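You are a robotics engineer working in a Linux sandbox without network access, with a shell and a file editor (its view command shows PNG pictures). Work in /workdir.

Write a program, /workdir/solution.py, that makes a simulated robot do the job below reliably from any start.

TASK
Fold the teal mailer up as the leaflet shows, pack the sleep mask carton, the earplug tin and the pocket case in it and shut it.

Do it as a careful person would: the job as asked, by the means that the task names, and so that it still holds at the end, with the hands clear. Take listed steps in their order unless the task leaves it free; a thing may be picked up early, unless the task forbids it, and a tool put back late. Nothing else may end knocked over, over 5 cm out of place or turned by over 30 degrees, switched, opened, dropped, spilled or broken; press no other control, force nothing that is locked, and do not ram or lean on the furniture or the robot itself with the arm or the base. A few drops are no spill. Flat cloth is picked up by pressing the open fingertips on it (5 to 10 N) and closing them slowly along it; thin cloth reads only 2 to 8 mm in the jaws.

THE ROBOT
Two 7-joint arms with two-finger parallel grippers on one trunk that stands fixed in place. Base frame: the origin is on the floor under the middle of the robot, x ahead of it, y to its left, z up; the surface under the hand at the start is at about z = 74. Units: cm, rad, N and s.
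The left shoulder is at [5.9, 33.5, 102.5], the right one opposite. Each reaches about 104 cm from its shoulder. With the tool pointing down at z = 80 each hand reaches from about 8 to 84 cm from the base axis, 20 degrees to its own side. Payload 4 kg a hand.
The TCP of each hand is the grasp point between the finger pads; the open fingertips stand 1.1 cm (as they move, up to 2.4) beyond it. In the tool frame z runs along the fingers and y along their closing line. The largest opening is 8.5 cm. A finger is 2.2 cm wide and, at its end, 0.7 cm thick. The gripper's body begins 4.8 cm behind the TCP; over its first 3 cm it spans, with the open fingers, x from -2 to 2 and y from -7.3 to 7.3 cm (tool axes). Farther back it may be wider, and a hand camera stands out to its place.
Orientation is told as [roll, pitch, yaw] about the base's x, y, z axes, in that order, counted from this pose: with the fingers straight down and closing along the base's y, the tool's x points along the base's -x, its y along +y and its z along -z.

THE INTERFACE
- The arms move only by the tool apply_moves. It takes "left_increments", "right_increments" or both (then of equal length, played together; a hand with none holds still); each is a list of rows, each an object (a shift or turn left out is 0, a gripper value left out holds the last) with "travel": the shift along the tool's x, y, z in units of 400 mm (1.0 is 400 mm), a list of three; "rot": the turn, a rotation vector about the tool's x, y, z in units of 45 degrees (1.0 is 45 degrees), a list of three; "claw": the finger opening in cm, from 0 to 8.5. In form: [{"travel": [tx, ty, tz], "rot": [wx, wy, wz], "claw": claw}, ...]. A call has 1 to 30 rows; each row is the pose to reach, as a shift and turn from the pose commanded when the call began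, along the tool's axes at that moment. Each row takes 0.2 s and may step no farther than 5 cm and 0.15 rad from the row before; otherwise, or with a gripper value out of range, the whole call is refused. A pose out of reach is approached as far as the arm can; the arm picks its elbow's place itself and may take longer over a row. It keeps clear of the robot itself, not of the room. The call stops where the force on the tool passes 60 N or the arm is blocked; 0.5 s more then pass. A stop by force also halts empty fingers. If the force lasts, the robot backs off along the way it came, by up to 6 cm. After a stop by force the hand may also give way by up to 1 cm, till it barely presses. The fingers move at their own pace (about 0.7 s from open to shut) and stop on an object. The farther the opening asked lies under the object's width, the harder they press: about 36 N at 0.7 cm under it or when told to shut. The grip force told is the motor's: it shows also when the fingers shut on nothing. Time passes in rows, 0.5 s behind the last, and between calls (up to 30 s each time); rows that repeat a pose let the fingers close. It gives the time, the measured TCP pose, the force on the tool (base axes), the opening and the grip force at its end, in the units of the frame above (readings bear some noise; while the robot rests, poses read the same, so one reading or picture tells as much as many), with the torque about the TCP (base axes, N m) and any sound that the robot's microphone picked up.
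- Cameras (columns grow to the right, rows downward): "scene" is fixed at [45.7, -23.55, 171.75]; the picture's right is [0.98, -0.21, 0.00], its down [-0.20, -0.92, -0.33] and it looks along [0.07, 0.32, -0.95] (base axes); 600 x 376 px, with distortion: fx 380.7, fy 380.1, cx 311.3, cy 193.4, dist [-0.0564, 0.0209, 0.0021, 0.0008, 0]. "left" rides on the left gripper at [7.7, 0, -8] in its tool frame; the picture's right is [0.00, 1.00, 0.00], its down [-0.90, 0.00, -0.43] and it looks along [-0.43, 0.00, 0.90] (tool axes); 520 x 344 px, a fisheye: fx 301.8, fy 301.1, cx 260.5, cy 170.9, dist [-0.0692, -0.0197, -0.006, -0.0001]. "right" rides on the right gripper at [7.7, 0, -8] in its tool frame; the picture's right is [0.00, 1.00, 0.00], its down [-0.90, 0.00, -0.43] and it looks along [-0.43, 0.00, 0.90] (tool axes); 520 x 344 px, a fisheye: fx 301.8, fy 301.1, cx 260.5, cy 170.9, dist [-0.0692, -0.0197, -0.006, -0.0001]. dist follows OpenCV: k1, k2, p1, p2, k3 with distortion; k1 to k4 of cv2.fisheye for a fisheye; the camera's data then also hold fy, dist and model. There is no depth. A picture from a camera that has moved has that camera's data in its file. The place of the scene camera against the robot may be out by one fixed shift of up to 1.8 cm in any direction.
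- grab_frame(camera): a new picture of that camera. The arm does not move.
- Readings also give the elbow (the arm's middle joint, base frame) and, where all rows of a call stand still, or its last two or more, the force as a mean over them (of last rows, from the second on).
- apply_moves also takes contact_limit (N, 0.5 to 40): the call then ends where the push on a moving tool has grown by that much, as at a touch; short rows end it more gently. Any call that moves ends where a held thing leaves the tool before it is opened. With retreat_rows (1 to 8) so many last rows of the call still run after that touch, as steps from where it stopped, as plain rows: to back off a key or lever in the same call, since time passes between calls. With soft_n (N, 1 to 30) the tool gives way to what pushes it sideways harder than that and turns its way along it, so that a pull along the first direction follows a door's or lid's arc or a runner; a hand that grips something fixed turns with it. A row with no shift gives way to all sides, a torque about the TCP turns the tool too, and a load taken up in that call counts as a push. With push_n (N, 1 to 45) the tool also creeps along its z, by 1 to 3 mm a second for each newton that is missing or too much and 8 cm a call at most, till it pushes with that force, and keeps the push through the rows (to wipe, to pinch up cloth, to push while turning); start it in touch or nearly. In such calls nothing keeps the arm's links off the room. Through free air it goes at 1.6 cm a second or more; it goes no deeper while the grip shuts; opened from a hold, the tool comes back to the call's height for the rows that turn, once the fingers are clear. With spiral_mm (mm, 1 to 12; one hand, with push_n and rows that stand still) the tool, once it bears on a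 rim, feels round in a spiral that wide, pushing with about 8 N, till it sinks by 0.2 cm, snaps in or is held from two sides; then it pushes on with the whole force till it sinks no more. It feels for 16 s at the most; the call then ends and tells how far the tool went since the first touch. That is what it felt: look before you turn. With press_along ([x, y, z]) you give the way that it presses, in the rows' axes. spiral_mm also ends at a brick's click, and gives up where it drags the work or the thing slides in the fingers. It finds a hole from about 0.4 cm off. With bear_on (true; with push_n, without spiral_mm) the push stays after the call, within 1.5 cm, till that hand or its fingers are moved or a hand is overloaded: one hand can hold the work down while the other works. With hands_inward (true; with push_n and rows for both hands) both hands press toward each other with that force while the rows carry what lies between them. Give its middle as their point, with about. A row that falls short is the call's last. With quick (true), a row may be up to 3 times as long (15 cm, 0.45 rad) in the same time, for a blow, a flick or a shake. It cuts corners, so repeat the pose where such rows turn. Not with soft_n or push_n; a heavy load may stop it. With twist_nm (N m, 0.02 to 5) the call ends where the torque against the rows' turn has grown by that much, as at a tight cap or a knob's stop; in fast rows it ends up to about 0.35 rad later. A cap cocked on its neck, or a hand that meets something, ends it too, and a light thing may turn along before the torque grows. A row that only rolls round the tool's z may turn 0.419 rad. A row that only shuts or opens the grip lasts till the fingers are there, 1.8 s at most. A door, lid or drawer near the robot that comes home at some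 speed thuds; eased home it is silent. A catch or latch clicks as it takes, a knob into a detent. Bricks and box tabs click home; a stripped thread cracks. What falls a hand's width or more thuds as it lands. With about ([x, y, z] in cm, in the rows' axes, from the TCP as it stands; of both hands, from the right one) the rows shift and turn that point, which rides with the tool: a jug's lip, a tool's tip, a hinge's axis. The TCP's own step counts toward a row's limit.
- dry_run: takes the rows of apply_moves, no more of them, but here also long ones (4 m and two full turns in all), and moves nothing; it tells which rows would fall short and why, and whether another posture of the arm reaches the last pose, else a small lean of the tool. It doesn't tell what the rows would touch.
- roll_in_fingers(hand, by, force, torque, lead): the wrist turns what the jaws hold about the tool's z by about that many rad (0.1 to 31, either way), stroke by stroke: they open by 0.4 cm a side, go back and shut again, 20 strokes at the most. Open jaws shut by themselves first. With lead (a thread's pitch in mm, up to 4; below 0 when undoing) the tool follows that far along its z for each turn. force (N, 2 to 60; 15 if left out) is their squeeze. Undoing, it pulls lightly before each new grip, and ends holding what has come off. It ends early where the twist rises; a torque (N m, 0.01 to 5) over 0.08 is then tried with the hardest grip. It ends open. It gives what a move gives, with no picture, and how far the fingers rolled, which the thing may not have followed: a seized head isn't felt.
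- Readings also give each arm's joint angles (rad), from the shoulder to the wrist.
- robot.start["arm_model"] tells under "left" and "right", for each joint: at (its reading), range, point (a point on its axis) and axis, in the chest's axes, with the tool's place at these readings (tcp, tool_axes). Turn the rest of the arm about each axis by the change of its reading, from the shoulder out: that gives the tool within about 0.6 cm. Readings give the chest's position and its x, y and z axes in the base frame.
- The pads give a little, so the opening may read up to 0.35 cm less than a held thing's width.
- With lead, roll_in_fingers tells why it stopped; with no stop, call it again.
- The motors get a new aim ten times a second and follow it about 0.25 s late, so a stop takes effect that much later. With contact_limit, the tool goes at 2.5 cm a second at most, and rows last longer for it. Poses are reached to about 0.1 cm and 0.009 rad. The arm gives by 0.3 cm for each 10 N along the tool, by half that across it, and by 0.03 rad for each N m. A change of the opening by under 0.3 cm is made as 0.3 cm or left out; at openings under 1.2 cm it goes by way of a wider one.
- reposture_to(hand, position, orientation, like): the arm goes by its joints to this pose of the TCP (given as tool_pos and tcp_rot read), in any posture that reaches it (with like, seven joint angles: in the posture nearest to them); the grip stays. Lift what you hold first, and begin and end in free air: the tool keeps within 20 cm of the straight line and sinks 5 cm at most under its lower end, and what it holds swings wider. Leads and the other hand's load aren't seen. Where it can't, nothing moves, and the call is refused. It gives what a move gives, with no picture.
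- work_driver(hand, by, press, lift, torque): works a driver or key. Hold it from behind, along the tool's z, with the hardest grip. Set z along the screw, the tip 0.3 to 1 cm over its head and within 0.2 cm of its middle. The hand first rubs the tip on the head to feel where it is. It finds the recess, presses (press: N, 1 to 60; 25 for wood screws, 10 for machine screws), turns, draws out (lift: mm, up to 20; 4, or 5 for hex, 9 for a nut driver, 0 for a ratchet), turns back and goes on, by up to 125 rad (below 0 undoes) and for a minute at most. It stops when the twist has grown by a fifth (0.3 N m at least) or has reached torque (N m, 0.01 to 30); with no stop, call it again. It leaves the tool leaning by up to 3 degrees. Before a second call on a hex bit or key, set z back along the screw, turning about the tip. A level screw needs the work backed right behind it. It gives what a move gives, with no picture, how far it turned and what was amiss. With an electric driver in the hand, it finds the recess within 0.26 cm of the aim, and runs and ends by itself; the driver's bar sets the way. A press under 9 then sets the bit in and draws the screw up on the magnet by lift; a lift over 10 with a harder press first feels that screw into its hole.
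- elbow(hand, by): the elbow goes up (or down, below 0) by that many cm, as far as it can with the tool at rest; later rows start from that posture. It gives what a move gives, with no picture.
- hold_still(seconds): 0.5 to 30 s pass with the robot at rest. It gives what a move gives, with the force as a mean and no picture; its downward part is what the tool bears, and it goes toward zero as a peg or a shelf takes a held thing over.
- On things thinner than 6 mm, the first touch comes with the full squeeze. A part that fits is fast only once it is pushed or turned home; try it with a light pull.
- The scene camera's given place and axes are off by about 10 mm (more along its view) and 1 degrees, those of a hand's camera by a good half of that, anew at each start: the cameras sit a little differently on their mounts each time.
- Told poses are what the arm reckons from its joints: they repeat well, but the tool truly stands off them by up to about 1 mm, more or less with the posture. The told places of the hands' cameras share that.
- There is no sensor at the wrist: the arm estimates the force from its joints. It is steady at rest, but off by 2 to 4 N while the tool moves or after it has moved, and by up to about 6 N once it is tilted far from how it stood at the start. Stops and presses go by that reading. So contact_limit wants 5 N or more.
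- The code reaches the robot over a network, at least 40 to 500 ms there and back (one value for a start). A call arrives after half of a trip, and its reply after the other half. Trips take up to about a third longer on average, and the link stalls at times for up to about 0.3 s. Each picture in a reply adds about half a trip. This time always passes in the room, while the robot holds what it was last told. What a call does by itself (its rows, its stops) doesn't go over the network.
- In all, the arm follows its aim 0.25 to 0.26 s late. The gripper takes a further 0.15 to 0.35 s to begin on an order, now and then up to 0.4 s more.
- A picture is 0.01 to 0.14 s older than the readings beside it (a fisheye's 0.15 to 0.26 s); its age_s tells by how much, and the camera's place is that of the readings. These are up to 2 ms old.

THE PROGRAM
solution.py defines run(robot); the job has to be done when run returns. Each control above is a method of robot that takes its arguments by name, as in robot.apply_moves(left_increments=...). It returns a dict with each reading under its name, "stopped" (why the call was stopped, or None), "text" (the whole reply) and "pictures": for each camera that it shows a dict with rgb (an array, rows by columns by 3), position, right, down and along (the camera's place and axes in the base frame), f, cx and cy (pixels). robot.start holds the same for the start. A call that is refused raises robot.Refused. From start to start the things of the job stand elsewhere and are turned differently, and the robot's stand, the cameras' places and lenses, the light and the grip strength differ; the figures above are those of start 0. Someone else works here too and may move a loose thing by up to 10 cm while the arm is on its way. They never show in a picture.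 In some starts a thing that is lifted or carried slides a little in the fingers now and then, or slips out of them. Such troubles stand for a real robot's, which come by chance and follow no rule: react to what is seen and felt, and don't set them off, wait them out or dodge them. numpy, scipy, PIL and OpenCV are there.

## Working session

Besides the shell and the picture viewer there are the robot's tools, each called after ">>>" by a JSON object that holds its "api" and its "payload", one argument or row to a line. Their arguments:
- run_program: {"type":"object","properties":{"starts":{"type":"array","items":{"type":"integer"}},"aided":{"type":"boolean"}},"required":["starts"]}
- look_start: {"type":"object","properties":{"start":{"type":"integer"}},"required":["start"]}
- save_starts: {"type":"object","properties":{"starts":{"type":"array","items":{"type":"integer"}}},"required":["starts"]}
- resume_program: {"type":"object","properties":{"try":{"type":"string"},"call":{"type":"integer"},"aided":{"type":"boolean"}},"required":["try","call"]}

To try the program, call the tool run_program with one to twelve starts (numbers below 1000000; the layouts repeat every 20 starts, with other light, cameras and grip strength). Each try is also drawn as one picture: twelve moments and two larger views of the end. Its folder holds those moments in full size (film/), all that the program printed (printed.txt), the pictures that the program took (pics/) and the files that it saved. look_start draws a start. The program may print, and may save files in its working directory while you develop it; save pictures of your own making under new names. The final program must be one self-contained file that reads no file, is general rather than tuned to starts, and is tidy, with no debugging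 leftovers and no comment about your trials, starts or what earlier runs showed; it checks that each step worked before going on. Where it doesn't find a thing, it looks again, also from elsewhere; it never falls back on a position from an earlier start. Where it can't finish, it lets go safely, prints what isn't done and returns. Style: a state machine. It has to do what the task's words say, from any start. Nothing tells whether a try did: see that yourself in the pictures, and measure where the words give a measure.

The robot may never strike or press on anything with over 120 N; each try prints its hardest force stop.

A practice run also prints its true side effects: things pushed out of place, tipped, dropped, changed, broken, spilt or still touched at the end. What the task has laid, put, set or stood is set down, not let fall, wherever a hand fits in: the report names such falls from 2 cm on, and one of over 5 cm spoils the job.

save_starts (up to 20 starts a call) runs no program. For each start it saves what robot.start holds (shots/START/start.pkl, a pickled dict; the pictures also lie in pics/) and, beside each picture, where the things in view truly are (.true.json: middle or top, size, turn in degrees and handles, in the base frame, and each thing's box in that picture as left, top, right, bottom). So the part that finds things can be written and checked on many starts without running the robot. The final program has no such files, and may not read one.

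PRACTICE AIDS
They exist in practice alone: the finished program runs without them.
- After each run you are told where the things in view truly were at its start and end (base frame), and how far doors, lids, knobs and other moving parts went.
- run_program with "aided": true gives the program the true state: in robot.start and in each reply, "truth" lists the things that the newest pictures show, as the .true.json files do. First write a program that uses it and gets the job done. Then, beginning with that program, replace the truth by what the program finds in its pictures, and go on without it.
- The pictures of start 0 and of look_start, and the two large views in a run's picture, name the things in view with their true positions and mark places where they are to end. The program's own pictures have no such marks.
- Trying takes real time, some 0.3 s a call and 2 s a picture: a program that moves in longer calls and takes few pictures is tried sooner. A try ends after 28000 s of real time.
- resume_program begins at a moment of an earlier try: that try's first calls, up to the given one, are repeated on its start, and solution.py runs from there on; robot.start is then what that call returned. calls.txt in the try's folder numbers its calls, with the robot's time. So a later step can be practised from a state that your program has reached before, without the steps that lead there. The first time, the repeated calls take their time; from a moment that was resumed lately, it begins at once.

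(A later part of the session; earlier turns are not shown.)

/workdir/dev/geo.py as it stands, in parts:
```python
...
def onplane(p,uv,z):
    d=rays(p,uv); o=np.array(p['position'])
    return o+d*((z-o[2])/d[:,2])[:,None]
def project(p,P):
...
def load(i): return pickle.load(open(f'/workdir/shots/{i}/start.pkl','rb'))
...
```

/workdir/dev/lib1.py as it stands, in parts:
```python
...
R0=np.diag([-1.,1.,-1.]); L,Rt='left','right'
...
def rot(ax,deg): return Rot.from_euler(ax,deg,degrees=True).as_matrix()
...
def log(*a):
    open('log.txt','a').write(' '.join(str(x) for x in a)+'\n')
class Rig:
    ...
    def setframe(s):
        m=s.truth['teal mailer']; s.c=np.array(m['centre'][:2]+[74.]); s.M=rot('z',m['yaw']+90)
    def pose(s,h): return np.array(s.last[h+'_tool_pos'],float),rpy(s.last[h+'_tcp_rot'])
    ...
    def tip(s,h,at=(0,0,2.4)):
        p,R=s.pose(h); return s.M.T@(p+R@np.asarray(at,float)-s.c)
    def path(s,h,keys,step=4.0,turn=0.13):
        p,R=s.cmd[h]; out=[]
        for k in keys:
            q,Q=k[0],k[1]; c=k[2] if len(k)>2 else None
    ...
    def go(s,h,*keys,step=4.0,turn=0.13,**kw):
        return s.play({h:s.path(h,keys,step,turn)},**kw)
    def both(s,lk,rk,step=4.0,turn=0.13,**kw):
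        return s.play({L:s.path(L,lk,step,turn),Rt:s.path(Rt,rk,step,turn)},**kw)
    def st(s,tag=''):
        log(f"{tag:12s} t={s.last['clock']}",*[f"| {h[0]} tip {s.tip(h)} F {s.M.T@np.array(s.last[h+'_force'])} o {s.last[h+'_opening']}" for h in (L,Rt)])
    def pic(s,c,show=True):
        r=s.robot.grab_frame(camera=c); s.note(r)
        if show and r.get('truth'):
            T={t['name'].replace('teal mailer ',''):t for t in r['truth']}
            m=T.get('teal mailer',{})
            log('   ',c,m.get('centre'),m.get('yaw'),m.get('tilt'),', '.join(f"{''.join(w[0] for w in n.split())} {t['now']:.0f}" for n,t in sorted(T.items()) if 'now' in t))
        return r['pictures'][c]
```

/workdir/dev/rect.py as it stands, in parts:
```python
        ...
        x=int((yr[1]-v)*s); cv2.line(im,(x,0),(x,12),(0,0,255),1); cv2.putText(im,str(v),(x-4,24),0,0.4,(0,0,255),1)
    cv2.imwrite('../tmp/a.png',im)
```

```bash
cd /workdir/dev; cat > kin.py <<'EOF'
import numpy as np
from scipy.spatial.transform import Rotation as Rot
from geo import load
def rodr(a,t):
    K=np.array([[0,-a[2],a[1]],[a[2],0,-a[0]],[-a[1],a[0],0]]); return np.eye(3)+np.sin(t)*K+(1-np.cos(t))*K@K
class Arm:
    def __init__(s,m,chest):
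        s.at=np.array(m['at']); s.lim=np.array(m['range']); s.pt=np.array(m['point'])+chest
        s.ax=np.array(m['axis']); s.ax/=np.linalg.norm(s.ax,axis=1)[:,None]; s.tcp=np.array(m['tcp'])+chest; s.R=np.array(m['tool_axes']).T
    def fk(s,q):
        R=np.eye(3); t=np.zeros(3); P=[];A=[]
        for i in range(7):
            P.append(R@s.pt[i]+t); A.append(R@s.ax[i])
            Q=rodr(s.ax[i],q[i]-s.at[i]); t=t+R@(s.pt[i]-Q@s.pt[i]); R=R@Q
        return R@s.tcp+t,R@s.R,np.array(P),np.array(A)
    def ik(s,p,R,q0,n=60,pref=None,clip=True):
        q=np.array(q0,float)
        for k in range(n):
            t,Q,P,A=s.fk(q)
            e=np.r_[(p-t)/30,Rot.from_matrix(R@Q.T).as_rotvec()]
            J=np.vstack([np.cross(A,t-P).T/30,A.T])
            Ji=J.T@np.linalg.inv(J@J.T+1e-4*np.eye(6)); d=Ji@e
            if pref is not None: d+=(np.eye(7)-Ji@J)@(pref(q))*(k<n-8)
            elif np.linalg.norm(e)<1e-4: break
            q+=d*min(1,0.4/max(abs(d).max(),1e-9))
            if clip: q=np.clip(q,s.lim[:,0],s.lim[:,1])
        t,Q,P,A=s.fk(q)
        return q,np.linalg.norm(p-t)+30*Rot.from_matrix(R@Q.T).magnitude(),P
S=load(0); ARM={h:Arm(S['arm_model'][h],np.array(S['chest position'])) for h in ('left','right')}
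EOF
python3 - <<'EOF'
from geo import *
from kin import *
ims=[]
for i in range(20):
    s=load(i); print(i,s['chest position'],s['left_tool_pos'],s['right_tool_pos'],s['left_joint angles'][6],s['right_joint angles'][6],s['pictures']['scene']['position'].round(0),s['pictures']['left']['f'],s['pictures']['left']['rgb'].shape,s['pictures']['scene']['rgb'].shape)
    sc=3
    X,Y=np.meshgrid(np.arange(100,10,-1/sc),np.arange(75,-50,-1/sc),indexing='ij')
    p=s['pictures']['scene']; uv=project(p,np.stack([X,Y,X*0+74],-1)).reshape(X.shape+(2,)).astype(np.float32)
    im=cv2.remap(p['rgb'],uv[...,0],uv[...,1],cv2.INTER_LINEAR)[:,:,::-1].copy()
    im=np.clip((im/np.percentile(im,97))**0.7*240,0,255).astype(np.uint8)
    for x in range(20,100,20): cv2.line(im,(0,(100-x)*sc),(1000,(100-x)*sc),(0,0,255),1)
    for y in range(-40,80,20): cv2.line(im,((75-y)*sc,0),((75-y)*sc,1000),(255,0,0) if y==0 else (0,0,255),1)
    cv2.putText(im,str(i),(5,25),0,0.8,(0,255,255),2); ims.append(im)
cv2.imwrite('../tmp/a.png',np.vstack([np.hstack(ims[r*4:r*4+4]) for r in range(5)]))
print(ARM['right'].fk([0.641, 1.299, -0.815, 0.019, 0.569, 2.063, 2.335])[0])
EOF
```

```text
0 [-0.0, 0.0, 102.49] [50.36, 20.31, 100.53] [50.44, -20.24, 105.32] 2.578 2.534 [ 46. -24. 172.] 301.8 (344, 520, 3) (376, 600, 3)
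1 [0.0, 0.02, 102.48] [48.55, 24.43, 101.05] [43.35, -15.46, 106.5] 2.765 2.477 [ 19.  -5. 177.] 301.8 (344, 520, 3) (376, 600, 3)
2 [-0.01, 0.01, 102.47] [53.08, 25.12, 99.2] [45.07, -8.98, 105.3] 2.379 2.496 [ 18.  -2. 170.] 301.8 (344, 520, 3) (376, 600, 3)
3 [-0.01, 0.01, 102.49] [40.88, 21.07, 108.26] [43.21, -15.74, 105.5] 2.251 2.48 [ 42.  34. 171.] 301.8 (344, 520, 3) (376, 600, 3)
4 [-0.0, -0.0, 102.48] [51.53, 17.25, 100.6] [50.77, -19.18, 101.39] 2.545 2.475 [ 10.  12. 208.] 301.8 (344, 520, 3) (376, 600, 3)
5 [-0.0, -0.01, 102.48] [52.04, 15.71, 103.36] [54.05, -31.89, 98.48] 2.608 2.608 [ 27. -20. 174.] 301.8 (344, 520, 3) (376, 600, 3)
6 [-0.0, -0.01, 102.49] [56.51, 38.72, 99.39] [45.73, -4.63, 100.01] -2.503 2.443 [ -9. -10. 152.] 301.8 (344, 520, 3) (376, 600, 3)
7 [-0.0, 0.01, 102.48] [42.78, 16.86, 107.77] [52.13, -15.35, 100.33] 2.539 2.494 [  3.  -4. 202.] 301.8 (344, 520, 3) (376, 600, 3)
8 [0.01, -0.0, 102.48] [46.77, 27.63, 107.4] [49.69, -22.13, 104.5] 2.625 2.456 [ 33.  -1. 176.] 301.8 (344, 520, 3) (376, 600, 3)
9 [0.01, -0.01, 102.48] [47.05, 27.21, 107.41] [50.55, -19.88, 98.49] 2.67 2.466 [ 15.   4. 171.] 301.8 (344, 520, 3) (376, 600, 3)
10 [-0.01, -0.01, 102.48] [55.35, 29.51, 97.61] [44.57, -11.3, 103.41] 2.672 2.426 [ 21.  -5. 173.] 301.8 (344, 520, 3) (376, 600, 3)
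11 [0.0, 0.02, 102.5] [50.13, 20.96, 99.81] [54.32, -31.44, 98.57] 2.627 2.606 [ 36.  -6. 175.] 301.8 (344, 520, 3) (376, 600, 3)
12 [-0.0, 0.01, 102.48] [53.15, 33.2, 101.35] [51.14, -18.4, 98.47] 2.492 2.456 [ 20.  -5. 165.] 301.8 (344, 520, 3) (376, 600, 3)
13 [0.01, -0.0, 102.48] [50.48, 43.18, 103.1] [53.78, -7.97, 100.8] -2.466 2.429 [ 26.  -2. 174.] 301.8 (344, 520, 3) (376, 600, 3)
14 [0.01, 0.01, 102.49] [53.53, 9.38, 98.74] [51.16, -29.71, 99.04] 2.454 2.59 [ 21.  -5. 208.] 301.8 (344, 520, 3) (376, 600, 3)
15 [0.01, -0.01, 102.48] [47.59, 26.25, 106.76] [44.32, -12.16, 104.14] 2.225 2.417 [  4. -26. 155.] 301.8 (344, 520, 3) (376, 600, 3)
16 [0.01, 0.02, 102.48] [51.41, 17.69, 104.04] [46.42, -28.27, 104.91] 2.363 2.409 [ 22. -24. 176.] 301.8 (344, 520, 3) (376, 600, 3)
17 [0.01, -0.01, 102.48] [52.18, 34.67, 102.12] [43.01, -16.31, 106.65] -2.765 2.498 [ 23.  -1. 166.] 301.8 (344, 520, 3) (376, 600, 3)
18 [-0.01, -0.03, 102.49] [49.47, 22.57, 100.85] [42.64, -17.15, 106.38] 2.672 2.519 [  4. -28. 157.] 301.8 (344, 520, 3) (376, 600, 3)
19 [-0.01, -0.02, 102.46] [48.74, 24.02, 100.62] [43.47, -14.92, 105.72] 2.737 2.485 [ 15.  -2. 168.] 301.8 (344, 520, 3) (376, 600, 3)
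[52.71038358 10.09211467 93.39224781]
```

View /workdir/tmp/a.png

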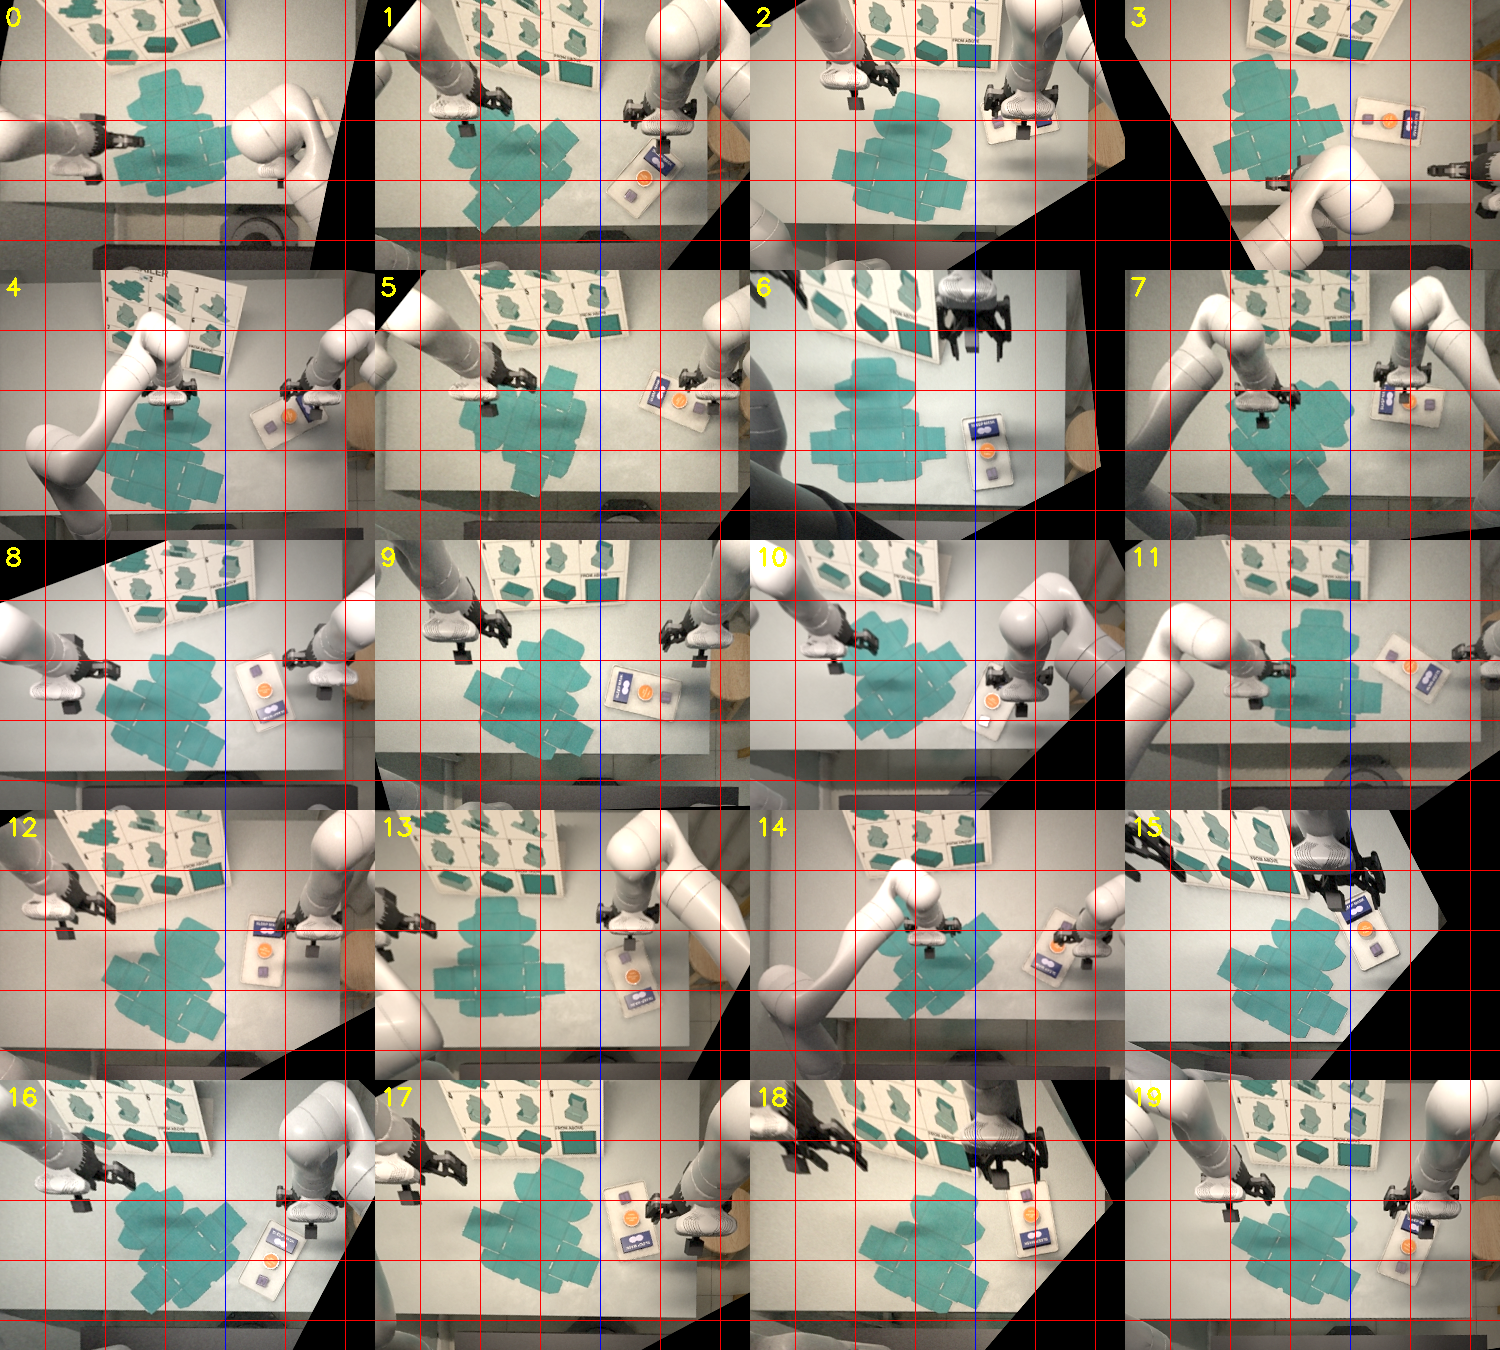

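```bash
cd /workdir; cat > dev/exp.py <<'EOF'
def run(robot):
    g=Rig(robot); g.setframe(); K=g.K
    RL=rot('x',-30)@R0; RR=rot('z',-180)@R0
    op=(0,0,1.1)
    g.both([K((-14.5,13,12),RL,0)],[K((0,-15,18),rot('z',-90)@R0,8.5,op),K((3.5,-1,12),RR,8.5,op)]); 
    g.both([K((-14.5,3,1.0),RL,0)],[K((3.5,-1,1.5),RR,8.5,op)]); g.st('above')
    for z in (0.6,0.3,0.1,-0.1,-0.3):
        g.go(Rt,K((3.5,-1,z),RR,None,op)); g.st(f'pin {z}')
    for z in (0.4,0.2,0.05,0.27):
        g.go(L,K((-14.5,3,z),RL)); g.st(f'tab {z}')
    for u in (-13.4,-13.1,-12.95,-12.8):
        g.go(L,K((u,3,0.27),RL)); g.st(f'edge {u}')
    def arc(a,r=6.05): return K((-5.65-1.1-r*np.cos(np.radians(a)),3,0.27+r*np.sin(np.radians(a))),RL)
    for a0,a1 in ((0,10),(10,25),(25,45)):
        g.go(L,*[arc(a) for a in np.arange(a0+5,a1+1,5)]); g.st(f'arc {a1}'); g.pic(L)
    for u in (-9,-6.9,-5.5):
        g.go(L,K((u,3,4.2),RL),step=0.5); g.st(f'push {u}'); g.pic(L)
        g.go(L,K((-14,3,4.2),RL),step=2); g.st(f'back'); g.pic(L)
    robot.hold_still(seconds=10); g.pic(L)
EOF
cat dev/lib1.py dev/exp.py > solution.py
```

```text
(no output)
```

>>> {"api": "run_program", "payload": {
  "starts": [11],
  "aided": true
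}}

```text
start 11: the program ran to its end; ended at 53 s after 35 calls; force stops 0; side effects: order box is still touched; picture: runs/006_start11/film.png
truly, at the start (base frame, cm): teal mailer middle [48.5, 13.8, 74.1], turned -94.0 degrees; sleep mask carton middle [53.1, -23.8, 75.3], turned 148.0 degrees; teal mailer inside top [48.9, 13.8, 74.3], turned -94.0 degrees; earplug tin middle [57.2, -17.5, 75.3], turned 136.0 degrees; pocket case middle [60.8, -11.5, 75.3], turned 152.0 degrees; teal mailer left outer wall middle [49.4, 25.8, 74.1], turned to -0.0 degrees (shut 90.0, open 0.0); teal mailer left wall top middle [49.6, 29.3, 74.1], turned to 0.0 degrees (shut 90.0, open 0.0); teal mailer left back ear middle [57.9, 24.2, 74.1], turned to 0.0 degrees (shut 90.0, open 0.0); teal mailer left front ear middle [40.6, 25.4, 74.1], turned to -0.0 degrees (shut 90.0, open 0.0); teal mailer back wall middle [57.3, 13.2, 74.1], turned to -0.0 degrees (shut 90.0, open 0.0); order tray middle [57.0, -17.9, 74.5], turned 146.0 degrees; teal mailer left inner wall middle [49.9, 32.7, 74.1], turned to 0.0 degrees (shut 90.0, open 0.0); teal mailer front wall middle [39.7, 14.5, 74.1], turned to 0.0 degrees (shut 90.0, open 0.0); teal mailer left lid wing middle [66.6, 22.5, 74.1], turned to 0.0 degrees (shut 90.0, open 0.0); teal mailer lid middle [65.9, 12.5, 74.1], turned to -0.0 degrees (shut 90.0, open 0.0); teal mailer right outer wall middle [47.6, 1.9, 74.1], turned to -0.0 degrees (shut 90.0, open 0.0)
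truly, at the end (base frame, cm): teal mailer middle [48.7, 13.9, 74.1], turned -95.0 degrees; sleep mask carton middle [53.1, -23.8, 75.3], turned 148.0 degrees; teal mailer inside top [49.1, 13.9, 74.3], turned -95.0 degrees; earplug tin middle [57.2, -17.5, 75.3], turned 136.0 degrees; pocket case middle [60.8, -11.5, 75.3], turned 152.0 degrees; teal mailer back wall middle [57.4, 13.2, 74.1], turned to 0.0 degrees (shut 90.0, open 0.0); teal mailer front wall middle [39.9, 14.6, 74.2], turned to 1.1 degrees (shut 90.0, open 0.0); teal mailer left front ear middle [40.9, 25.6, 74.2], turned to -0.0 degrees (shut 90.0, open 0.0); teal mailer right back ear middle [56.4, 2.3, 74.2], turned to 0.0 degrees (shut 90.0, open 0.0); teal mailer right outer wall middle [47.7, 2.0, 74.2], turned to 0.1 degrees (shut 90.0, open 0.0); teal mailer left back ear middle [58.2, 24.2, 74.2], turned to 0.0 degrees (shut 90.0, open 0.0); teal mailer left outer wall middle [49.6, 25.9, 74.2], turned to 0.0 degrees (shut 90.0, open 0.0); teal mailer lid middle [66.0, 12.5, 74.2], turned to -0.0 degrees (shut 90.0, open 0.0); teal mailer right wall top middle [47.4, -1.5, 74.2], turned to -0.0 degrees (shut 90.0, open 0.0); teal mailer right front ear middle [39.1, 3.7, 74.2], turned to 0.0 degrees (shut 90.0, open 0.0); teal mailer right lid wing middle [65.3, 2.5, 74.2], turned to 0.0 degrees (shut 90.0, open 0.0)
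truly, parts that move: teal mailer left outer wall turns from 90 (shut) to 0 (open) degrees: -0 at the start, -0 to -0 on the way, 0 at the end; teal mailer left wall top turns from 90 (shut) to 0 (open) degrees: 0 at the start, 0 to 0 on the way, -0 at the end; teal mailer left back ear turns from 90 (shut) to 0 (open) degrees: 0 at the start, 0 to 0 on the way, 0 at the end; teal mailer left front ear turns from 90 (shut) to 0 (open) degrees: -0 at the start, -0 to -0 on the way, -0 at the end; teal mailer back wall turns from 90 (shut) to 0 (open) degrees: -0 at the start, -0 to -0 on the way, 0 at the end; teal mailer left inner wall turns from 90 (shut) to 0 (open) degrees: 0 at the start, 0 to 0 on the way, 0 at the end; teal mailer front wall turns from 90 (shut) to 0 (open) degrees: 0 at the start, 0 to 1.2 on the way, 1.1 at the end; teal mailer left lid wing turns from 90 (shut) to 0 (open) degrees: 0 at the start, 0 to 0 on the way, 0 at the end
```

```bash
/workdir/dev/lg
```

```text
runs/006_start11
above        t=7.6 | l tip [-14.51   3.02   1.04] F [-1.92 -4.04  1.3 ] o 0.0 | r tip [ 3.47 -0.98  0.21] F [-2.15 -0.85  0.5 ] o 8.51
pin 0.6      t=8.5 | l tip [-14.51   3.02   1.04] F [-1.72 -4.13  1.1 ] o 0.0 | r tip [ 3.51 -0.91 -0.61] F [-2.89 -0.3   1.  ] o 8.51
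pin 0.3      t=9.5 | l tip [-14.51   3.02   1.03] F [-1.72 -4.03  1.1 ] o 0.0 | r tip [ 3.46 -0.96 -0.94] F [-3.53  0.35  1.3 ] o 8.51
pin 0.1      t=10.4 | l tip [-14.51   3.01   1.04] F [-1.72 -4.03  1.1 ] o 0.0 | r tip [ 3.47 -0.95 -1.  ] F [-3.71 -1.36  3.4 ] o 8.51
pin -0.1     t=11.4 | l tip [-14.52   3.01   1.04] F [-1.72 -4.03  1.2 ] o 0.0 | r tip [ 3.47 -0.95 -1.01] F [-4.36 -2.21  5.5 ] o 8.51
pin -0.3     t=12.4 | l tip [-14.51   3.01   1.04] F [-1.62 -4.02  1.2 ] o 0.0 | r tip [ 3.48 -0.92 -1.02] F [-5.2  -3.07  8.5 ] o 8.55
tab 0.4      t=13.3 | l tip [-14.51   3.03   0.38] F [-1.56 -3.52  1.8 ] o 0.0 | r tip [ 3.48 -0.92 -1.02] F [-5.1  -3.06  8.3 ] o 8.55
tab 0.2      t=14.3 | l tip [-14.53   3.05   0.2 ] F [-0.97 -3.28  2.2 ] o 0.0 | r tip [ 3.49 -0.92 -1.02] F [-5.21 -2.87  8.3 ] o 8.55
tab 0.05     t=15.3 | l tip [-14.53   3.04   0.19] F [-1.28 -3.2   7.2 ] o 0.0 | r tip [ 3.49 -0.92 -1.02] F [-5.11 -2.86  8.4 ] o 8.55
tab 0.27     t=16.2 | l tip [-14.55   3.03   0.2 ] F [-1.05 -3.68  1.6 ] o 0.0 | r tip [ 3.49 -0.92 -1.02] F [-5.21 -2.87  8.3 ] o 8.55
edge -13.4   t=17.2 | l tip [-13.33   3.01   0.23] F [-1.77 -3.33  0.5 ] o 0.0 | r tip [ 3.49 -0.91 -1.02] F [-5.21 -2.97  8.4 ] o 8.55
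edge -13.1   t=18.1 | l tip [-13.09   2.96   0.25] F [-1.49 -3.11 -0.1 ] o 0.0 | r tip [ 3.49 -0.91 -1.02] F [-5.11 -2.86  8.4 ] o 8.55
edge -12.95  t=19.1 | l tip [-12.99   2.97   0.28] F [-3.3  -2.94  0.1 ] o 0.0 | r tip [ 3.51 -0.89 -1.01] F [-4.02 -2.69  8.5 ] o 8.55
edge -12.8   t=20.1 | l tip [-12.89   3.06   0.27] F [-5.01 -2.86 -0.6 ] o 0.0 | r tip [ 3.58 -0.84 -1.01] F [-2.91 -1.41  8.3 ] o 8.55
arc 10       t=21.2 | l tip [-12.65   3.02   1.33] F [-1.01 -2.78 -0.3 ] o 0.0 | r tip [ 3.6  -0.83 -1.01] F [-2.32 -1.26  7.4 ] o 8.51
    left [48.7, 13.9, 74.1] -95.0 0 bw 0, fw 1, lbe 0, lfe 0, low 0, l -0, rbe 0, rfe 0, rlw 0, row 0, rwt -0
arc 25       t=23.0 | l tip [-12.25   3.05   2.79] F [-1.34 -2.3   0.3 ] o 0.0 | r tip [ 3.6  -0.83 -1.01] F [-2.43 -1.07  7.7 ] o 8.55
    left [48.7, 13.9, 74.1] -95.0 0 bw 0, fw 1, lbe 0, lfe 0, low 0, l -0, rbe 0, rfe 0, rlw 0, row 0, rwt -0
arc 45       t=24.9 | l tip [-10.99   3.03   4.58] F [-1.51 -2.71 -1.  ] o 0.0 | r tip [ 3.6  -0.83 -1.01] F [-2.53 -1.08  7.6 ] o 8.55
    left [48.7, 13.9, 74.1] -95.0 0 bw 0, fw 1, lbe 0, lfe 0, low 0, l -0, rbe 0, rfe 0, rlw 0, row 0, rwt -0
push -9      t=27.1 | l tip [-8.94  2.98  4.19] F [-0.74 -2.36 -0.1 ] o 0.0 | r tip [ 3.6  -0.83 -1.01] F [-2.52 -1.28  7.6 ] o 8.51
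    left [48.7, 13.9, 74.1] -95.0 0 bw 0, fw 1, lbe 0, lfe -0, low 0, lwt -0, l -0, rbe 0, rfe 0, row 0, rwt -0
back         t=28.9 | l tip [-14.05   3.03   4.2 ] F [-1.51 -2.71 -1.4 ] o 0.0 | r tip [ 3.6  -0.83 -1.01] F [-2.43 -1.07  7.5 ] o 8.51
    left [48.7, 13.9, 74.1] -95.0 0 bw 0, fw 1, lbe 0, lfe -0, low 0, l -0, rbe 0, rfe 0, rlw 0, row 0, rwt -0
push -6.9    t=33.0 | l tip [-6.9   2.98  4.16] F [-2.18 -3.26 -0.3 ] o 0.0 | r tip [ 3.6  -0.83 -1.01] F [-2.62 -1.19  7.9 ] o 8.51
    left [48.7, 13.9, 74.1] -95.0 0 bw 0, fw 1, lbe 0, lfe -0, low 0, lwt -0, l -0, rbe 0, rfe 0, row 0, rwt -0
back         t=35.0 | l tip [-14.04   3.07   4.19] F [-1.7  -1.42  0.3 ] o 0.0 | r tip [ 3.6  -0.83 -1.01] F [-2.42 -1.27  7.9 ] o 8.51
    left [48.7, 13.9, 74.1] -95.0 0 bw 0, fw 1, lbe 0, lfe -0, low 0, l -0, rbe 0, rfe 0, rlw 0, row 0, rwt -0
push -5.5    t=39.5 | l tip [-5.48  2.98  4.24] F [-2.64 -3.79 -1.4 ] o 0.0 | r tip [ 3.6  -0.83 -1.01] F [-2.54 -0.98  7.7 ] o 8.51
    left [48.7, 13.9, 74.1] -95.0 0 bw 0, fw 1, lbe 0, lfe -0, low 0, lwt -0, l -0, rbe 0, rfe 0, row 0, rwt -0
back         t=41.7 | l tip [-14.04   3.07   4.2 ] F [-1.15 -2.19  0.2 ] o 0.0 | r tip [ 3.6  -0.82 -1.01] F [-2.44 -0.97  7.6 ] o 8.55
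    left [48.7, 13.9, 74.1] -95.0 0 bw 0, fw 1, lbe 0, lfe -0, low 0, l -0, rbe 0, rfe 0, rlw 0, row 0, rwt -0
    left [48.7, 13.9, 74.1] -95.0 0 bw 0, fw 1, lbe 0, lfe -0, low 0, l -0, rbe 0, rfe 0, rlw 0, row 0, rwt -0
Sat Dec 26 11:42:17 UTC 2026
```

```bash
cd /workdir; cat > dev/exp.py <<'EOF'
def run(robot):
    g=Rig(robot); g.setframe(); K=g.K
    RL=rot('x',-30)@R0; RR=rot('z',-180)@R0
    op=(0,0,1.1)
    g.both([K((-14.5,13,12),RL,0)],[K((0,-15,18),rot('z',-90)@R0,8.5,op),K((3.5,-1,12),RR,8.5,op)]); 
    g.both([K((-14.5,3,1.0),RL,0)],[K((3.5,-1,1.5),RR,8.5,op)]); g.st('above')
    g.go(Rt,K((3.5,-1,-1.3),RR,None,op),step=0.3); g.st(f'pin')
    g.go(L,K((-14.5,3,0.25),RL),K((-13.2,3,0.25),RL),step=0.5)
    for u in (-12.8,-12.6,-12.4):
        g.go(L,K((u,3,0.25),RL)); g.st(f'edge {u}')
    g.pic(Rt)
    def arc(a,r=5.65): return K((-5.65-1.1-r*np.cos(np.radians(a)),3,0.25+r*np.sin(np.radians(a))),RL)
    for a0,a1 in ((0,2),(2,5),(5,10),(10,25),(25,45)):
        g.go(L,*[arc(a) for a in np.linspace(a0,a1,4)[1:]]); g.st(f'arc {a1}'); g.pic(Rt)
    for u in (-9,-6.9,-5.5):
        g.go(L,K((u,3,4.0),RL),step=0.5); g.st(f'push {u}'); g.pic(Rt)
        g.go(L,K((-14,3,4.0),RL),step=2); g.st(f'back'); g.pic(Rt)
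    robot.hold_still(seconds=10); g.pic(Rt)
EOF
sed -i "s/def pic(s,c,show=True):/def pic(s,c,show=True,only=None):/; s/if 'now' in t))/if 'now' in t and abs(t['now'])>0.4))/" dev/lib1.py
cat dev/lib1.py dev/exp.py > solution.py
```

```text
(no output)
```

>>> {"api": "run_program", "payload": {
  "starts": [11],
  "aided": true
}}

```text
start 11: the program crashed; ended at 10 s after 3 calls; force stops 0; side effects: order box is still touched; picture: runs/007_start11/film.png
truly, at the start (base frame, cm): teal mailer middle [48.5, 13.8, 74.1], turned -94.0 degrees; sleep mask carton middle [53.1, -23.8, 75.3], turned 148.0 degrees; teal mailer inside top [48.9, 13.8, 74.3], turned -94.0 degrees; earplug tin middle [57.2, -17.5, 75.3], turned 136.0 degrees; pocket case middle [60.8, -11.5, 75.3], turned 152.0 degrees; teal mailer left outer wall middle [49.4, 25.8, 74.1], turned to -0.0 degrees (shut 90.0, open 0.0); teal mailer left wall top middle [49.6, 29.3, 74.1], turned to 0.0 degrees (shut 90.0, open 0.0); teal mailer left back ear middle [57.9, 24.2, 74.1], turned to 0.0 degrees (shut 90.0, open 0.0); teal mailer left front ear middle [40.6, 25.4, 74.1], turned to -0.0 degrees (shut 90.0, open 0.0); teal mailer back wall middle [57.3, 13.2, 74.1], turned to -0.0 degrees (shut 90.0, open 0.0); order tray middle [57.0, -17.9, 74.5], turned 146.0 degrees; teal mailer left inner wall middle [49.9, 32.7, 74.1], turned to 0.0 degrees (shut 90.0, open 0.0); teal mailer front wall middle [39.7, 14.5, 74.1], turned to 0.0 degrees (shut 90.0, open 0.0); teal mailer left lid wing middle [66.6, 22.5, 74.1], turned to 0.0 degrees (shut 90.0, open 0.0); teal mailer lid middle [65.9, 12.5, 74.1], turned to -0.0 degrees (shut 90.0, open 0.0); teal mailer right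 outer wall middle [47.6, 1.9, 74.1], turned to -0.0 degrees (shut 90.0, open 0.0)
truly, at the end (base frame, cm): teal mailer middle [48.5, 13.9, 74.1], turned -94.0 degrees; sleep mask carton middle [53.1, -23.8, 75.3], turned 148.0 degrees; teal mailer inside top [48.9, 13.9, 74.3], turned -94.0 degrees; earplug tin middle [57.2, -17.5, 75.3], turned 136.0 degrees; pocket case middle [60.8, -11.5, 75.3], turned 152.0 degrees; teal mailer back wall middle [57.3, 13.2, 74.2], turned to 0.1 degrees (shut 90.0, open 0.0); teal mailer front wall middle [39.8, 14.5, 74.2], turned to 0.1 degrees (shut 90.0, open 0.0); teal mailer left front ear middle [40.7, 25.5, 74.2], turned to -0.0 degrees (shut 90.0, open 0.0); teal mailer right back ear middle [56.4, 2.3, 74.2], turned to 0.0 degrees (shut 90.0, open 0.0); teal mailer right outer wall middle [47.6, 1.9, 74.2], turned to 0.1 degrees (shut 90.0, open 0.0); teal mailer left back ear middle [58.0, 24.2, 74.2], turned to 0.0 degrees (shut 90.0, open 0.0); teal mailer left outer wall middle [49.4, 25.8, 74.1], turned to 0.0 degrees (shut 90.0, open 0.0); teal mailer lid middle [65.9, 12.6, 74.2], turned to -0.1 degrees (shut 90.0, open 0.0); teal mailer right wall top middle [47.4, -1.6, 74.2], turned to -0.0 degrees (shut 90.0, open 0.0); teal mailer right front ear middle [39.1, 3.6, 74.2], turned to 0.0 degrees (shut 90.0, open 0.0); teal mailer right lid wing middle [65.2, 2.6, 74.2], turned to 0.0 degrees (shut 90.0, open 0.0)
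truly, parts that move: teal mailer left outer wall turns from 90 (shut) to 0 (open) degrees: -0 at the start, -0 to -0 on the way, 0 at the end; teal mailer left wall top turns from 90 (shut) to 0 (open) degrees: 0 at the start, 0 to 0 on the way, 0 at the end; teal mailer left back ear turns from 90 (shut) to 0 (open) degrees: 0 at the start, 0 to 0 on the way, 0 at the end; teal mailer left front ear turns from 90 (shut) to 0 (open) degrees: -0 at the start, -0 to -0 on the way, -0 at the end; teal mailer back wall turns from 90 (shut) to 0 (open) degrees: -0 at the start, -0 to 0.1 on the way, 0.1 at the end; teal mailer left inner wall turns from 90 (shut) to 0 (open) degrees: 0 at the start, 0 to 0 on the way, 0 at the end; teal mailer front wall turns from 90 (shut) to 0 (open) degrees: 0 at the start, 0 to 0.1 on the way, 0.1 at the end; teal mailer left lid wing turns from 90 (shut) to 0 (open) degrees: 0 at the start, 0 to 0 on the way, 0 at the end
Traceback (most recent call last):
  File "solution.py", line 84, in run
    g.go(Rt,K((3.5,-1,-1.3),RR,None,op),step=0.3); g.st(f'pin')
    ~~~~^^^^^^^^^^^^^^^^^^^^^^^^^^^^^^^^^^^^^^^^^
  File "solution.py", line 66, in go
    return s.play({h:s.path(h,keys,step,turn)},**kw)
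           ~~~~~~^^^^^^^^^^^^^^^^^^^^^^^^^^^^^^^^^^^
  File "solution.py", line 64, in play
    raise RuntimeError('short '+h+s.last['text'])
RuntimeError: short rightclock: 10.3
left_tool_pos: [34.3, 19.0, 77.14]
left_tcp_rot: [-0.522, 0.0, -0.072]
left_force: [-2.0, -3.8, 1.2]
left_ft_torque: [0.56, -0.33, 0.0]
left_opening: 0.0
left_gripper_force: 22.5
left_joint angles: [-0.654, 0.916, -0.866, 2.344, 0.712, 0.197, 2.522]
left_elbow: [31.82, 53.81, 128.5]
right_tool_pos: [51.97, 12.74, 75.38]
right_tcp_rot: [-0.002, 0.002, 3.07]
right_force: [-9.6, -4.0, 22.4]
right_ft_torque: [-0.45, -0.44, 0.03]
right_opening: 8.55
right_gripper_force: 0.9
right_joint angles: [0.726, 1.105, -0.138, 0.983, 0.141, 1.061, -0.929]
right_elbow: [34.41, -8.51, 121.48]
right joints allow a turn about the tool's z of: [2.618, -4.363]
chest position: [-0.05, 0.0, 102.5]
chest axes: [[1.0, 0.0, 0.0005], [0.0, 1.0, 0.0002], [-0.0005, -0.0002, 1.0]]
```

```bash
/workdir/dev/lg
```

```text
runs/007_start11
above        t=7.6 | l tip [-14.51   3.02   1.04] F [-1.92 -4.04  1.3 ] o 0.0 | r tip [ 3.47 -0.98  0.21] F [-2.15 -0.85  0.5 ] o 8.51
right_joint angles: [0.726, 1.105, -0.138, 0.983, 0.141, 1.061, -0.929]
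right_elbow: [34.41, -8.51, 121.48]
right joints allow a turn about the tool's z of: [2.618, -4.363]
chest position: [-0.05, 0.0, 102.5]
chest axes: [[1.0, 0.0, 0.0005], [0.0, 1.0, 0.0002], [-0.0005, -0.0002, 1.0]]
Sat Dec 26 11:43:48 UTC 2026
```

```bash
cd /workdir; python3 - <<'EOF'
s=open('dev/lib1.py').read()
s=s.replace("""                p,R=s.pose(h)
                if np.linalg.norm(p-s.cmd[h][0])>1.5 or Rot.from_matrix(R.T@s.cmd[h][1]).magnitude()>0.1:
                    raise RuntimeError('short '+h+s.last['text'])
""","""            if any('out of reach' in l or 'short' in l for l in extra): raise Stop()
""").replace("LOG=[]","class Stop(Exception): pass")
s+='''
def run(robot):
    import traceback
    try: main(robot)
    except Exception: log(traceback.format_exc()[-900:])
'''
open('dev/lib1.py','w').write(s)
EOF
sed -i 's/^def run(robot)/def main(robot)/' dev/exp.py; cat dev/lib1.py dev/exp.py > solution.py
```

```text
(no output)
```

>>> {"api": "run_program", "payload": {
  "starts": [11],
  "aided": true
}}

```text
start 11: the program ran to its end; ended at 52 s after 32 calls; force stops 0; side effects: order box is still touched; picture: runs/008_start11/film.png
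truly, at the start (base frame, cm): teal mailer middle [48.5, 13.8, 74.1], turned -94.0 degrees; sleep mask carton middle [53.1, -23.8, 75.3], turned 148.0 degrees; teal mailer inside top [48.9, 13.8, 74.3], turned -94.0 degrees; earplug tin middle [57.2, -17.5, 75.3], turned 136.0 degrees; pocket case middle [60.8, -11.5, 75.3], turned 152.0 degrees; teal mailer left outer wall middle [49.4, 25.8, 74.1], turned to -0.0 degrees (shut 90.0, open 0.0); teal mailer left wall top middle [49.6, 29.3, 74.1], turned to 0.0 degrees (shut 90.0, open 0.0); teal mailer left back ear middle [57.9, 24.2, 74.1], turned to 0.0 degrees (shut 90.0, open 0.0); teal mailer left front ear middle [40.6, 25.4, 74.1], turned to -0.0 degrees (shut 90.0, open 0.0); teal mailer back wall middle [57.3, 13.2, 74.1], turned to -0.0 degrees (shut 90.0, open 0.0); order tray middle [57.0, -17.9, 74.5], turned 146.0 degrees; teal mailer left inner wall middle [49.9, 32.7, 74.1], turned to 0.0 degrees (shut 90.0, open 0.0); teal mailer front wall middle [39.7, 14.5, 74.1], turned to 0.0 degrees (shut 90.0, open 0.0); teal mailer left lid wing middle [66.6, 22.5, 74.1], turned to 0.0 degrees (shut 90.0, open 0.0); teal mailer lid middle [65.9, 12.5, 74.1], turned to -0.0 degrees (shut 90.0, open 0.0); teal mailer right outer wall middle [47.6, 1.9, 74.1], turned to -0.0 degrees (shut 90.0, open 0.0)
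truly, at the end (base frame, cm): teal mailer middle [48.8, 14.0, 74.1], turned -95.0 degrees; sleep mask carton middle [53.1, -23.8, 75.3], turned 148.0 degrees; teal mailer inside top [49.2, 14.0, 74.3], turned -95.0 degrees; earplug tin middle [57.2, -17.5, 75.3], turned 136.0 degrees; pocket case middle [60.8, -11.5, 75.3], turned 152.0 degrees; teal mailer back wall middle [57.6, 13.3, 74.1], turned to 0.0 degrees (shut 90.0, open 0.0); teal mailer front wall middle [40.1, 14.8, 74.2], turned to -0.0 degrees (shut 90.0, open 0.0); teal mailer left front ear middle [41.1, 25.7, 74.2], turned to 0.1 degrees (shut 90.0, open 0.0); teal mailer right back ear middle [56.6, 2.4, 74.2], turned to 0.0 degrees (shut 90.0, open 0.0); teal mailer right outer wall middle [47.8, 2.1, 74.2], turned to 0.1 degrees (shut 90.0, open 0.0); teal mailer left back ear middle [58.4, 24.3, 74.2], turned to 0.1 degrees (shut 90.0, open 0.0); teal mailer left outer wall middle [49.8, 26.0, 74.2], turned to 0.2 degrees (shut 90.0, open 0.0); teal mailer lid middle [66.2, 12.6, 74.2], turned to -0.0 degrees (shut 90.0, open 0.0); teal mailer right wall top middle [47.5, -1.4, 74.2], turned to -0.0 degrees (shut 90.0, open 0.0); teal mailer right front ear middle [39.3, 3.8, 74.2], turned to 0.0 degrees (shut 90.0, open 0.0); teal mailer right lid wing middle [65.4, 2.6, 74.1], turned to 0.0 degrees (shut 90.0, open 0.0)
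truly, parts that move: teal mailer left outer wall turns from 90 (shut) to 0 (open) degrees: -0 at the start, -0 to 0.2 on the way, 0.2 at the end; teal mailer left wall top turns from 90 (shut) to 0 (open) degrees: 0 at the start, 0 to 0 on the way, -0 at the end; teal mailer left back ear turns from 90 (shut) to 0 (open) degrees: 0 at the start, 0 to 0.1 on the way, 0.1 at the end; teal mailer left front ear turns from 90 (shut) to 0 (open) degrees: -0 at the start, -0 to 0.1 on the way, 0.1 at the end; teal mailer back wall turns from 90 (shut) to 0 (open) degrees: -0 at the start, -0 to -0 on the way, 0 at the end; teal mailer left inner wall turns from 90 (shut) to 0 (open) degrees: 0 at the start, 0 to 0 on the way, 0 at the end; teal mailer front wall turns from 90 (shut) to 0 (open) degrees: 0 at the start, 0 to 7 on the way, -0 at the end; teal mailer left lid wing turns from 90 (shut) to 0 (open) degrees: 0 at the start, 0 to 0 on the way, 0 at the end
```

```bash
/workdir/dev/lg
```

```text
runs/008_start11
above        t=7.5 | l tip [-14.57   2.95   0.98] F [-1.57 -3.42  1.9 ] o 0.0 | r tip [ 3.45 -0.95  0.22] F [-1.6  -0.01  0.8 ] o 8.51
pin          t=10.3 | l tip [-14.57   2.99   1.02] F [-2.09 -3.15  1.4 ] o 0.0 | r tip [ 3.55 -0.81 -1.05] F [-9.62 -4.38 23.6 ] o 8.55
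edge -12.8   t=13.0 | l tip [-12.93   3.04   0.22] F [-3.05 -2.22  1.1 ] o 0.0 | r tip [ 3.61 -0.77 -1.06] F [-7.62 -2.84 22.6 ] o 8.55
edge -12.6   t=14.0 | l tip [-12.78   2.99   0.31] F [-5.48 -1.89  0.9 ] o 0.0 | r tip [ 3.73 -0.7  -1.06] F [-6.24 -2.44 20.7 ] o 8.59
edge -12.4   t=14.9 | l tip [-12.72   3.02   0.29] F [-7.3  -1.71  0.6 ] o 0.0 | r tip [ 3.77 -0.69 -1.06] F [-5.77 -2.11 20.8 ] o 8.59
    right [48.8, 14.0, 74.1] -95.0 0 
arc 2        t=16.7 | l tip [-12.7    2.99   0.42] F [-6.39 -1.75  0.3 ] o 0.0 | r tip [ 3.79 -0.69 -1.06] F [-5.57 -2.09 20.7 ] o 8.59
    right [48.8, 14.0, 74.1] -95.0 0 fw 1
arc 5        t=18.5 | l tip [-12.67   2.99   0.63] F [-6.06 -0.82 -1.2 ] o 0.0 | r tip [ 3.8  -0.69 -1.06] F [-5.08 -1.96 20.9 ] o 8.59
    right [48.8, 14.0, 74.1] -95.0 0 fw 3
arc 10       t=20.2 | l tip [-12.53   3.     1.16] F [-6.9  -1.69 -3.4 ] o 0.0 | r tip [ 3.82 -0.69 -1.06] F [-4.89 -1.75 20.6 ] o 8.59
    right [48.8, 14.0, 74.1] -95.0 0 fw 7
arc 25       t=22.0 | l tip [-11.86   2.95   2.6 ] F [-1.97 -1.94 -1.6 ] o 0.0 | r tip [ 3.83 -0.69 -1.06] F [-4.79 -1.74 20.3 ] o 8.59
    right [48.8, 14.0, 74.1] -95.0 0 
arc 45       t=23.7 | l tip [-10.74   2.98   4.25] F [-0.99 -2.98 -1.3 ] o 0.0 | r tip [ 3.83 -0.69 -1.06] F [-4.88 -1.94 20.6 ] o 8.59
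    right [48.8, 14.0, 74.1] -95.0 0 
push -9      t=25.7 | l tip [-9.05  3.    3.99] F [-3.49 -3.15 -0.8 ] o 0.0 | r tip [ 3.83 -0.69 -1.06] F [-4.78 -1.94 20.5 ] o 8.59
    right [48.8, 14.0, 74.1] -95.0 0 
back         t=27.5 | l tip [-14.05   3.     4.  ] F [-0.16 -2.02  0.2 ] o 0.0 | r tip [ 3.83 -0.69 -1.06] F [-4.68 -1.83 20.5 ] o 8.59
    right [48.8, 14.0, 74.1] -95.0 0 
push -6.9    t=31.6 | l tip [-6.92  2.99  4.04] F [-1.19 -1.69  1.2 ] o 0.0 | r tip [ 3.83 -0.69 -1.06] F [-4.88 -1.85 20.5 ] o 8.59
    right [48.8, 14.0, 74.1] -95.0 0 
back         t=33.6 | l tip [-14.03   3.03   3.98] F [ 0.97 -2.34 -0.8 ] o 0.0 | r tip [ 3.83 -0.69 -1.06] F [-4.68 -1.83 20.3 ] o 8.59
    right [48.8, 14.0, 74.1] -95.0 0 
push -5.5    t=38.1 | l tip [-5.48  2.97  4.04] F [-2.98 -1.81 -1.2 ] o 0.0 | r tip [ 3.83 -0.69 -1.07] F [-4.68 -1.83 20.4 ] o 8.59
    right [48.8, 14.0, 74.1] -95.0 0 
back         t=40.3 | l tip [-14.03   3.01   4.02] F [ 0.29 -1.28 -1.1 ] o 0.0 | r tip [ 3.84 -0.68 -1.07] F [-4.6  -1.62 20.2 ] o 8.59
    right [48.8, 14.0, 74.1] -95.0 0 
    right [48.8, 14.0, 74.1] -95.0 0 
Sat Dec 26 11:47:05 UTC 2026
```

```bash
cd /workdir; cat > dev/exp.py <<'EOF'
def main(robot):
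    g=Rig(robot); g.setframe(); K=g.K
    RL=rot('x',-30)@R0; RR=rot('z',-180)@R0
    op=(0,0,1.1)
    g.both([K((-14.5,13,12),RL,0)],[K((0,-15,18),rot('z',-90)@R0,8.5,op),K((3.5,-1,12),RR,8.5,op)]); 
    g.both([K((-14.5,3,1.0),RL,0)],[K((3.5,-1,1.5),RR,8.5,op)])
    g.go(Rt,K((3.5,-1,0.2),RR,None,op),K((2.3,-1.6,-1.3),RR,None,op),step=0.3); g.st(f'pin')
    g.go(L,K((-14.5,3,0.15),RL),K((-13.2,3,0.15),RL),K((-12.0,3,0.1),RL),step=0.5); g.st('edge')
    def arc(a,r=5.25): return K((-5.65-1.1-r*np.cos(np.radians(a)),3,0.2+r*np.sin(np.radians(a))),RL)
    g.go(L,*[arc(a) for a in np.linspace(0,45,8)[1:]]); g.st(f'arc'); g.pic(Rt)
    g.go(L,K((-14,3,4.0),RL),step=2); g.st(f'back'); g.pic(Rt)
    robot.hold_still(seconds=5); g.pic(Rt)
    g.go(L,K((-14.5,3,0.5),RL),K((-12.8,3,0.5),RL),K((-12.3,3,1.5),RL),K((-11,3,3.0),RL),step=1)
    for u in (-9,-6.9,-5.5):
        g.go(L,K((u,3,3.5),RL),step=0.5); g.st(f'push {u}'); g.pic(Rt)
        g.go(L,K((u-4,3,3.5),RL),step=2); g.st(f'back'); g.pic(Rt)
    robot.hold_still(seconds=10); g.pic(Rt)
EOF
cat dev/lib1.py dev/exp.py > solution.py
```

```text
(no output)
```

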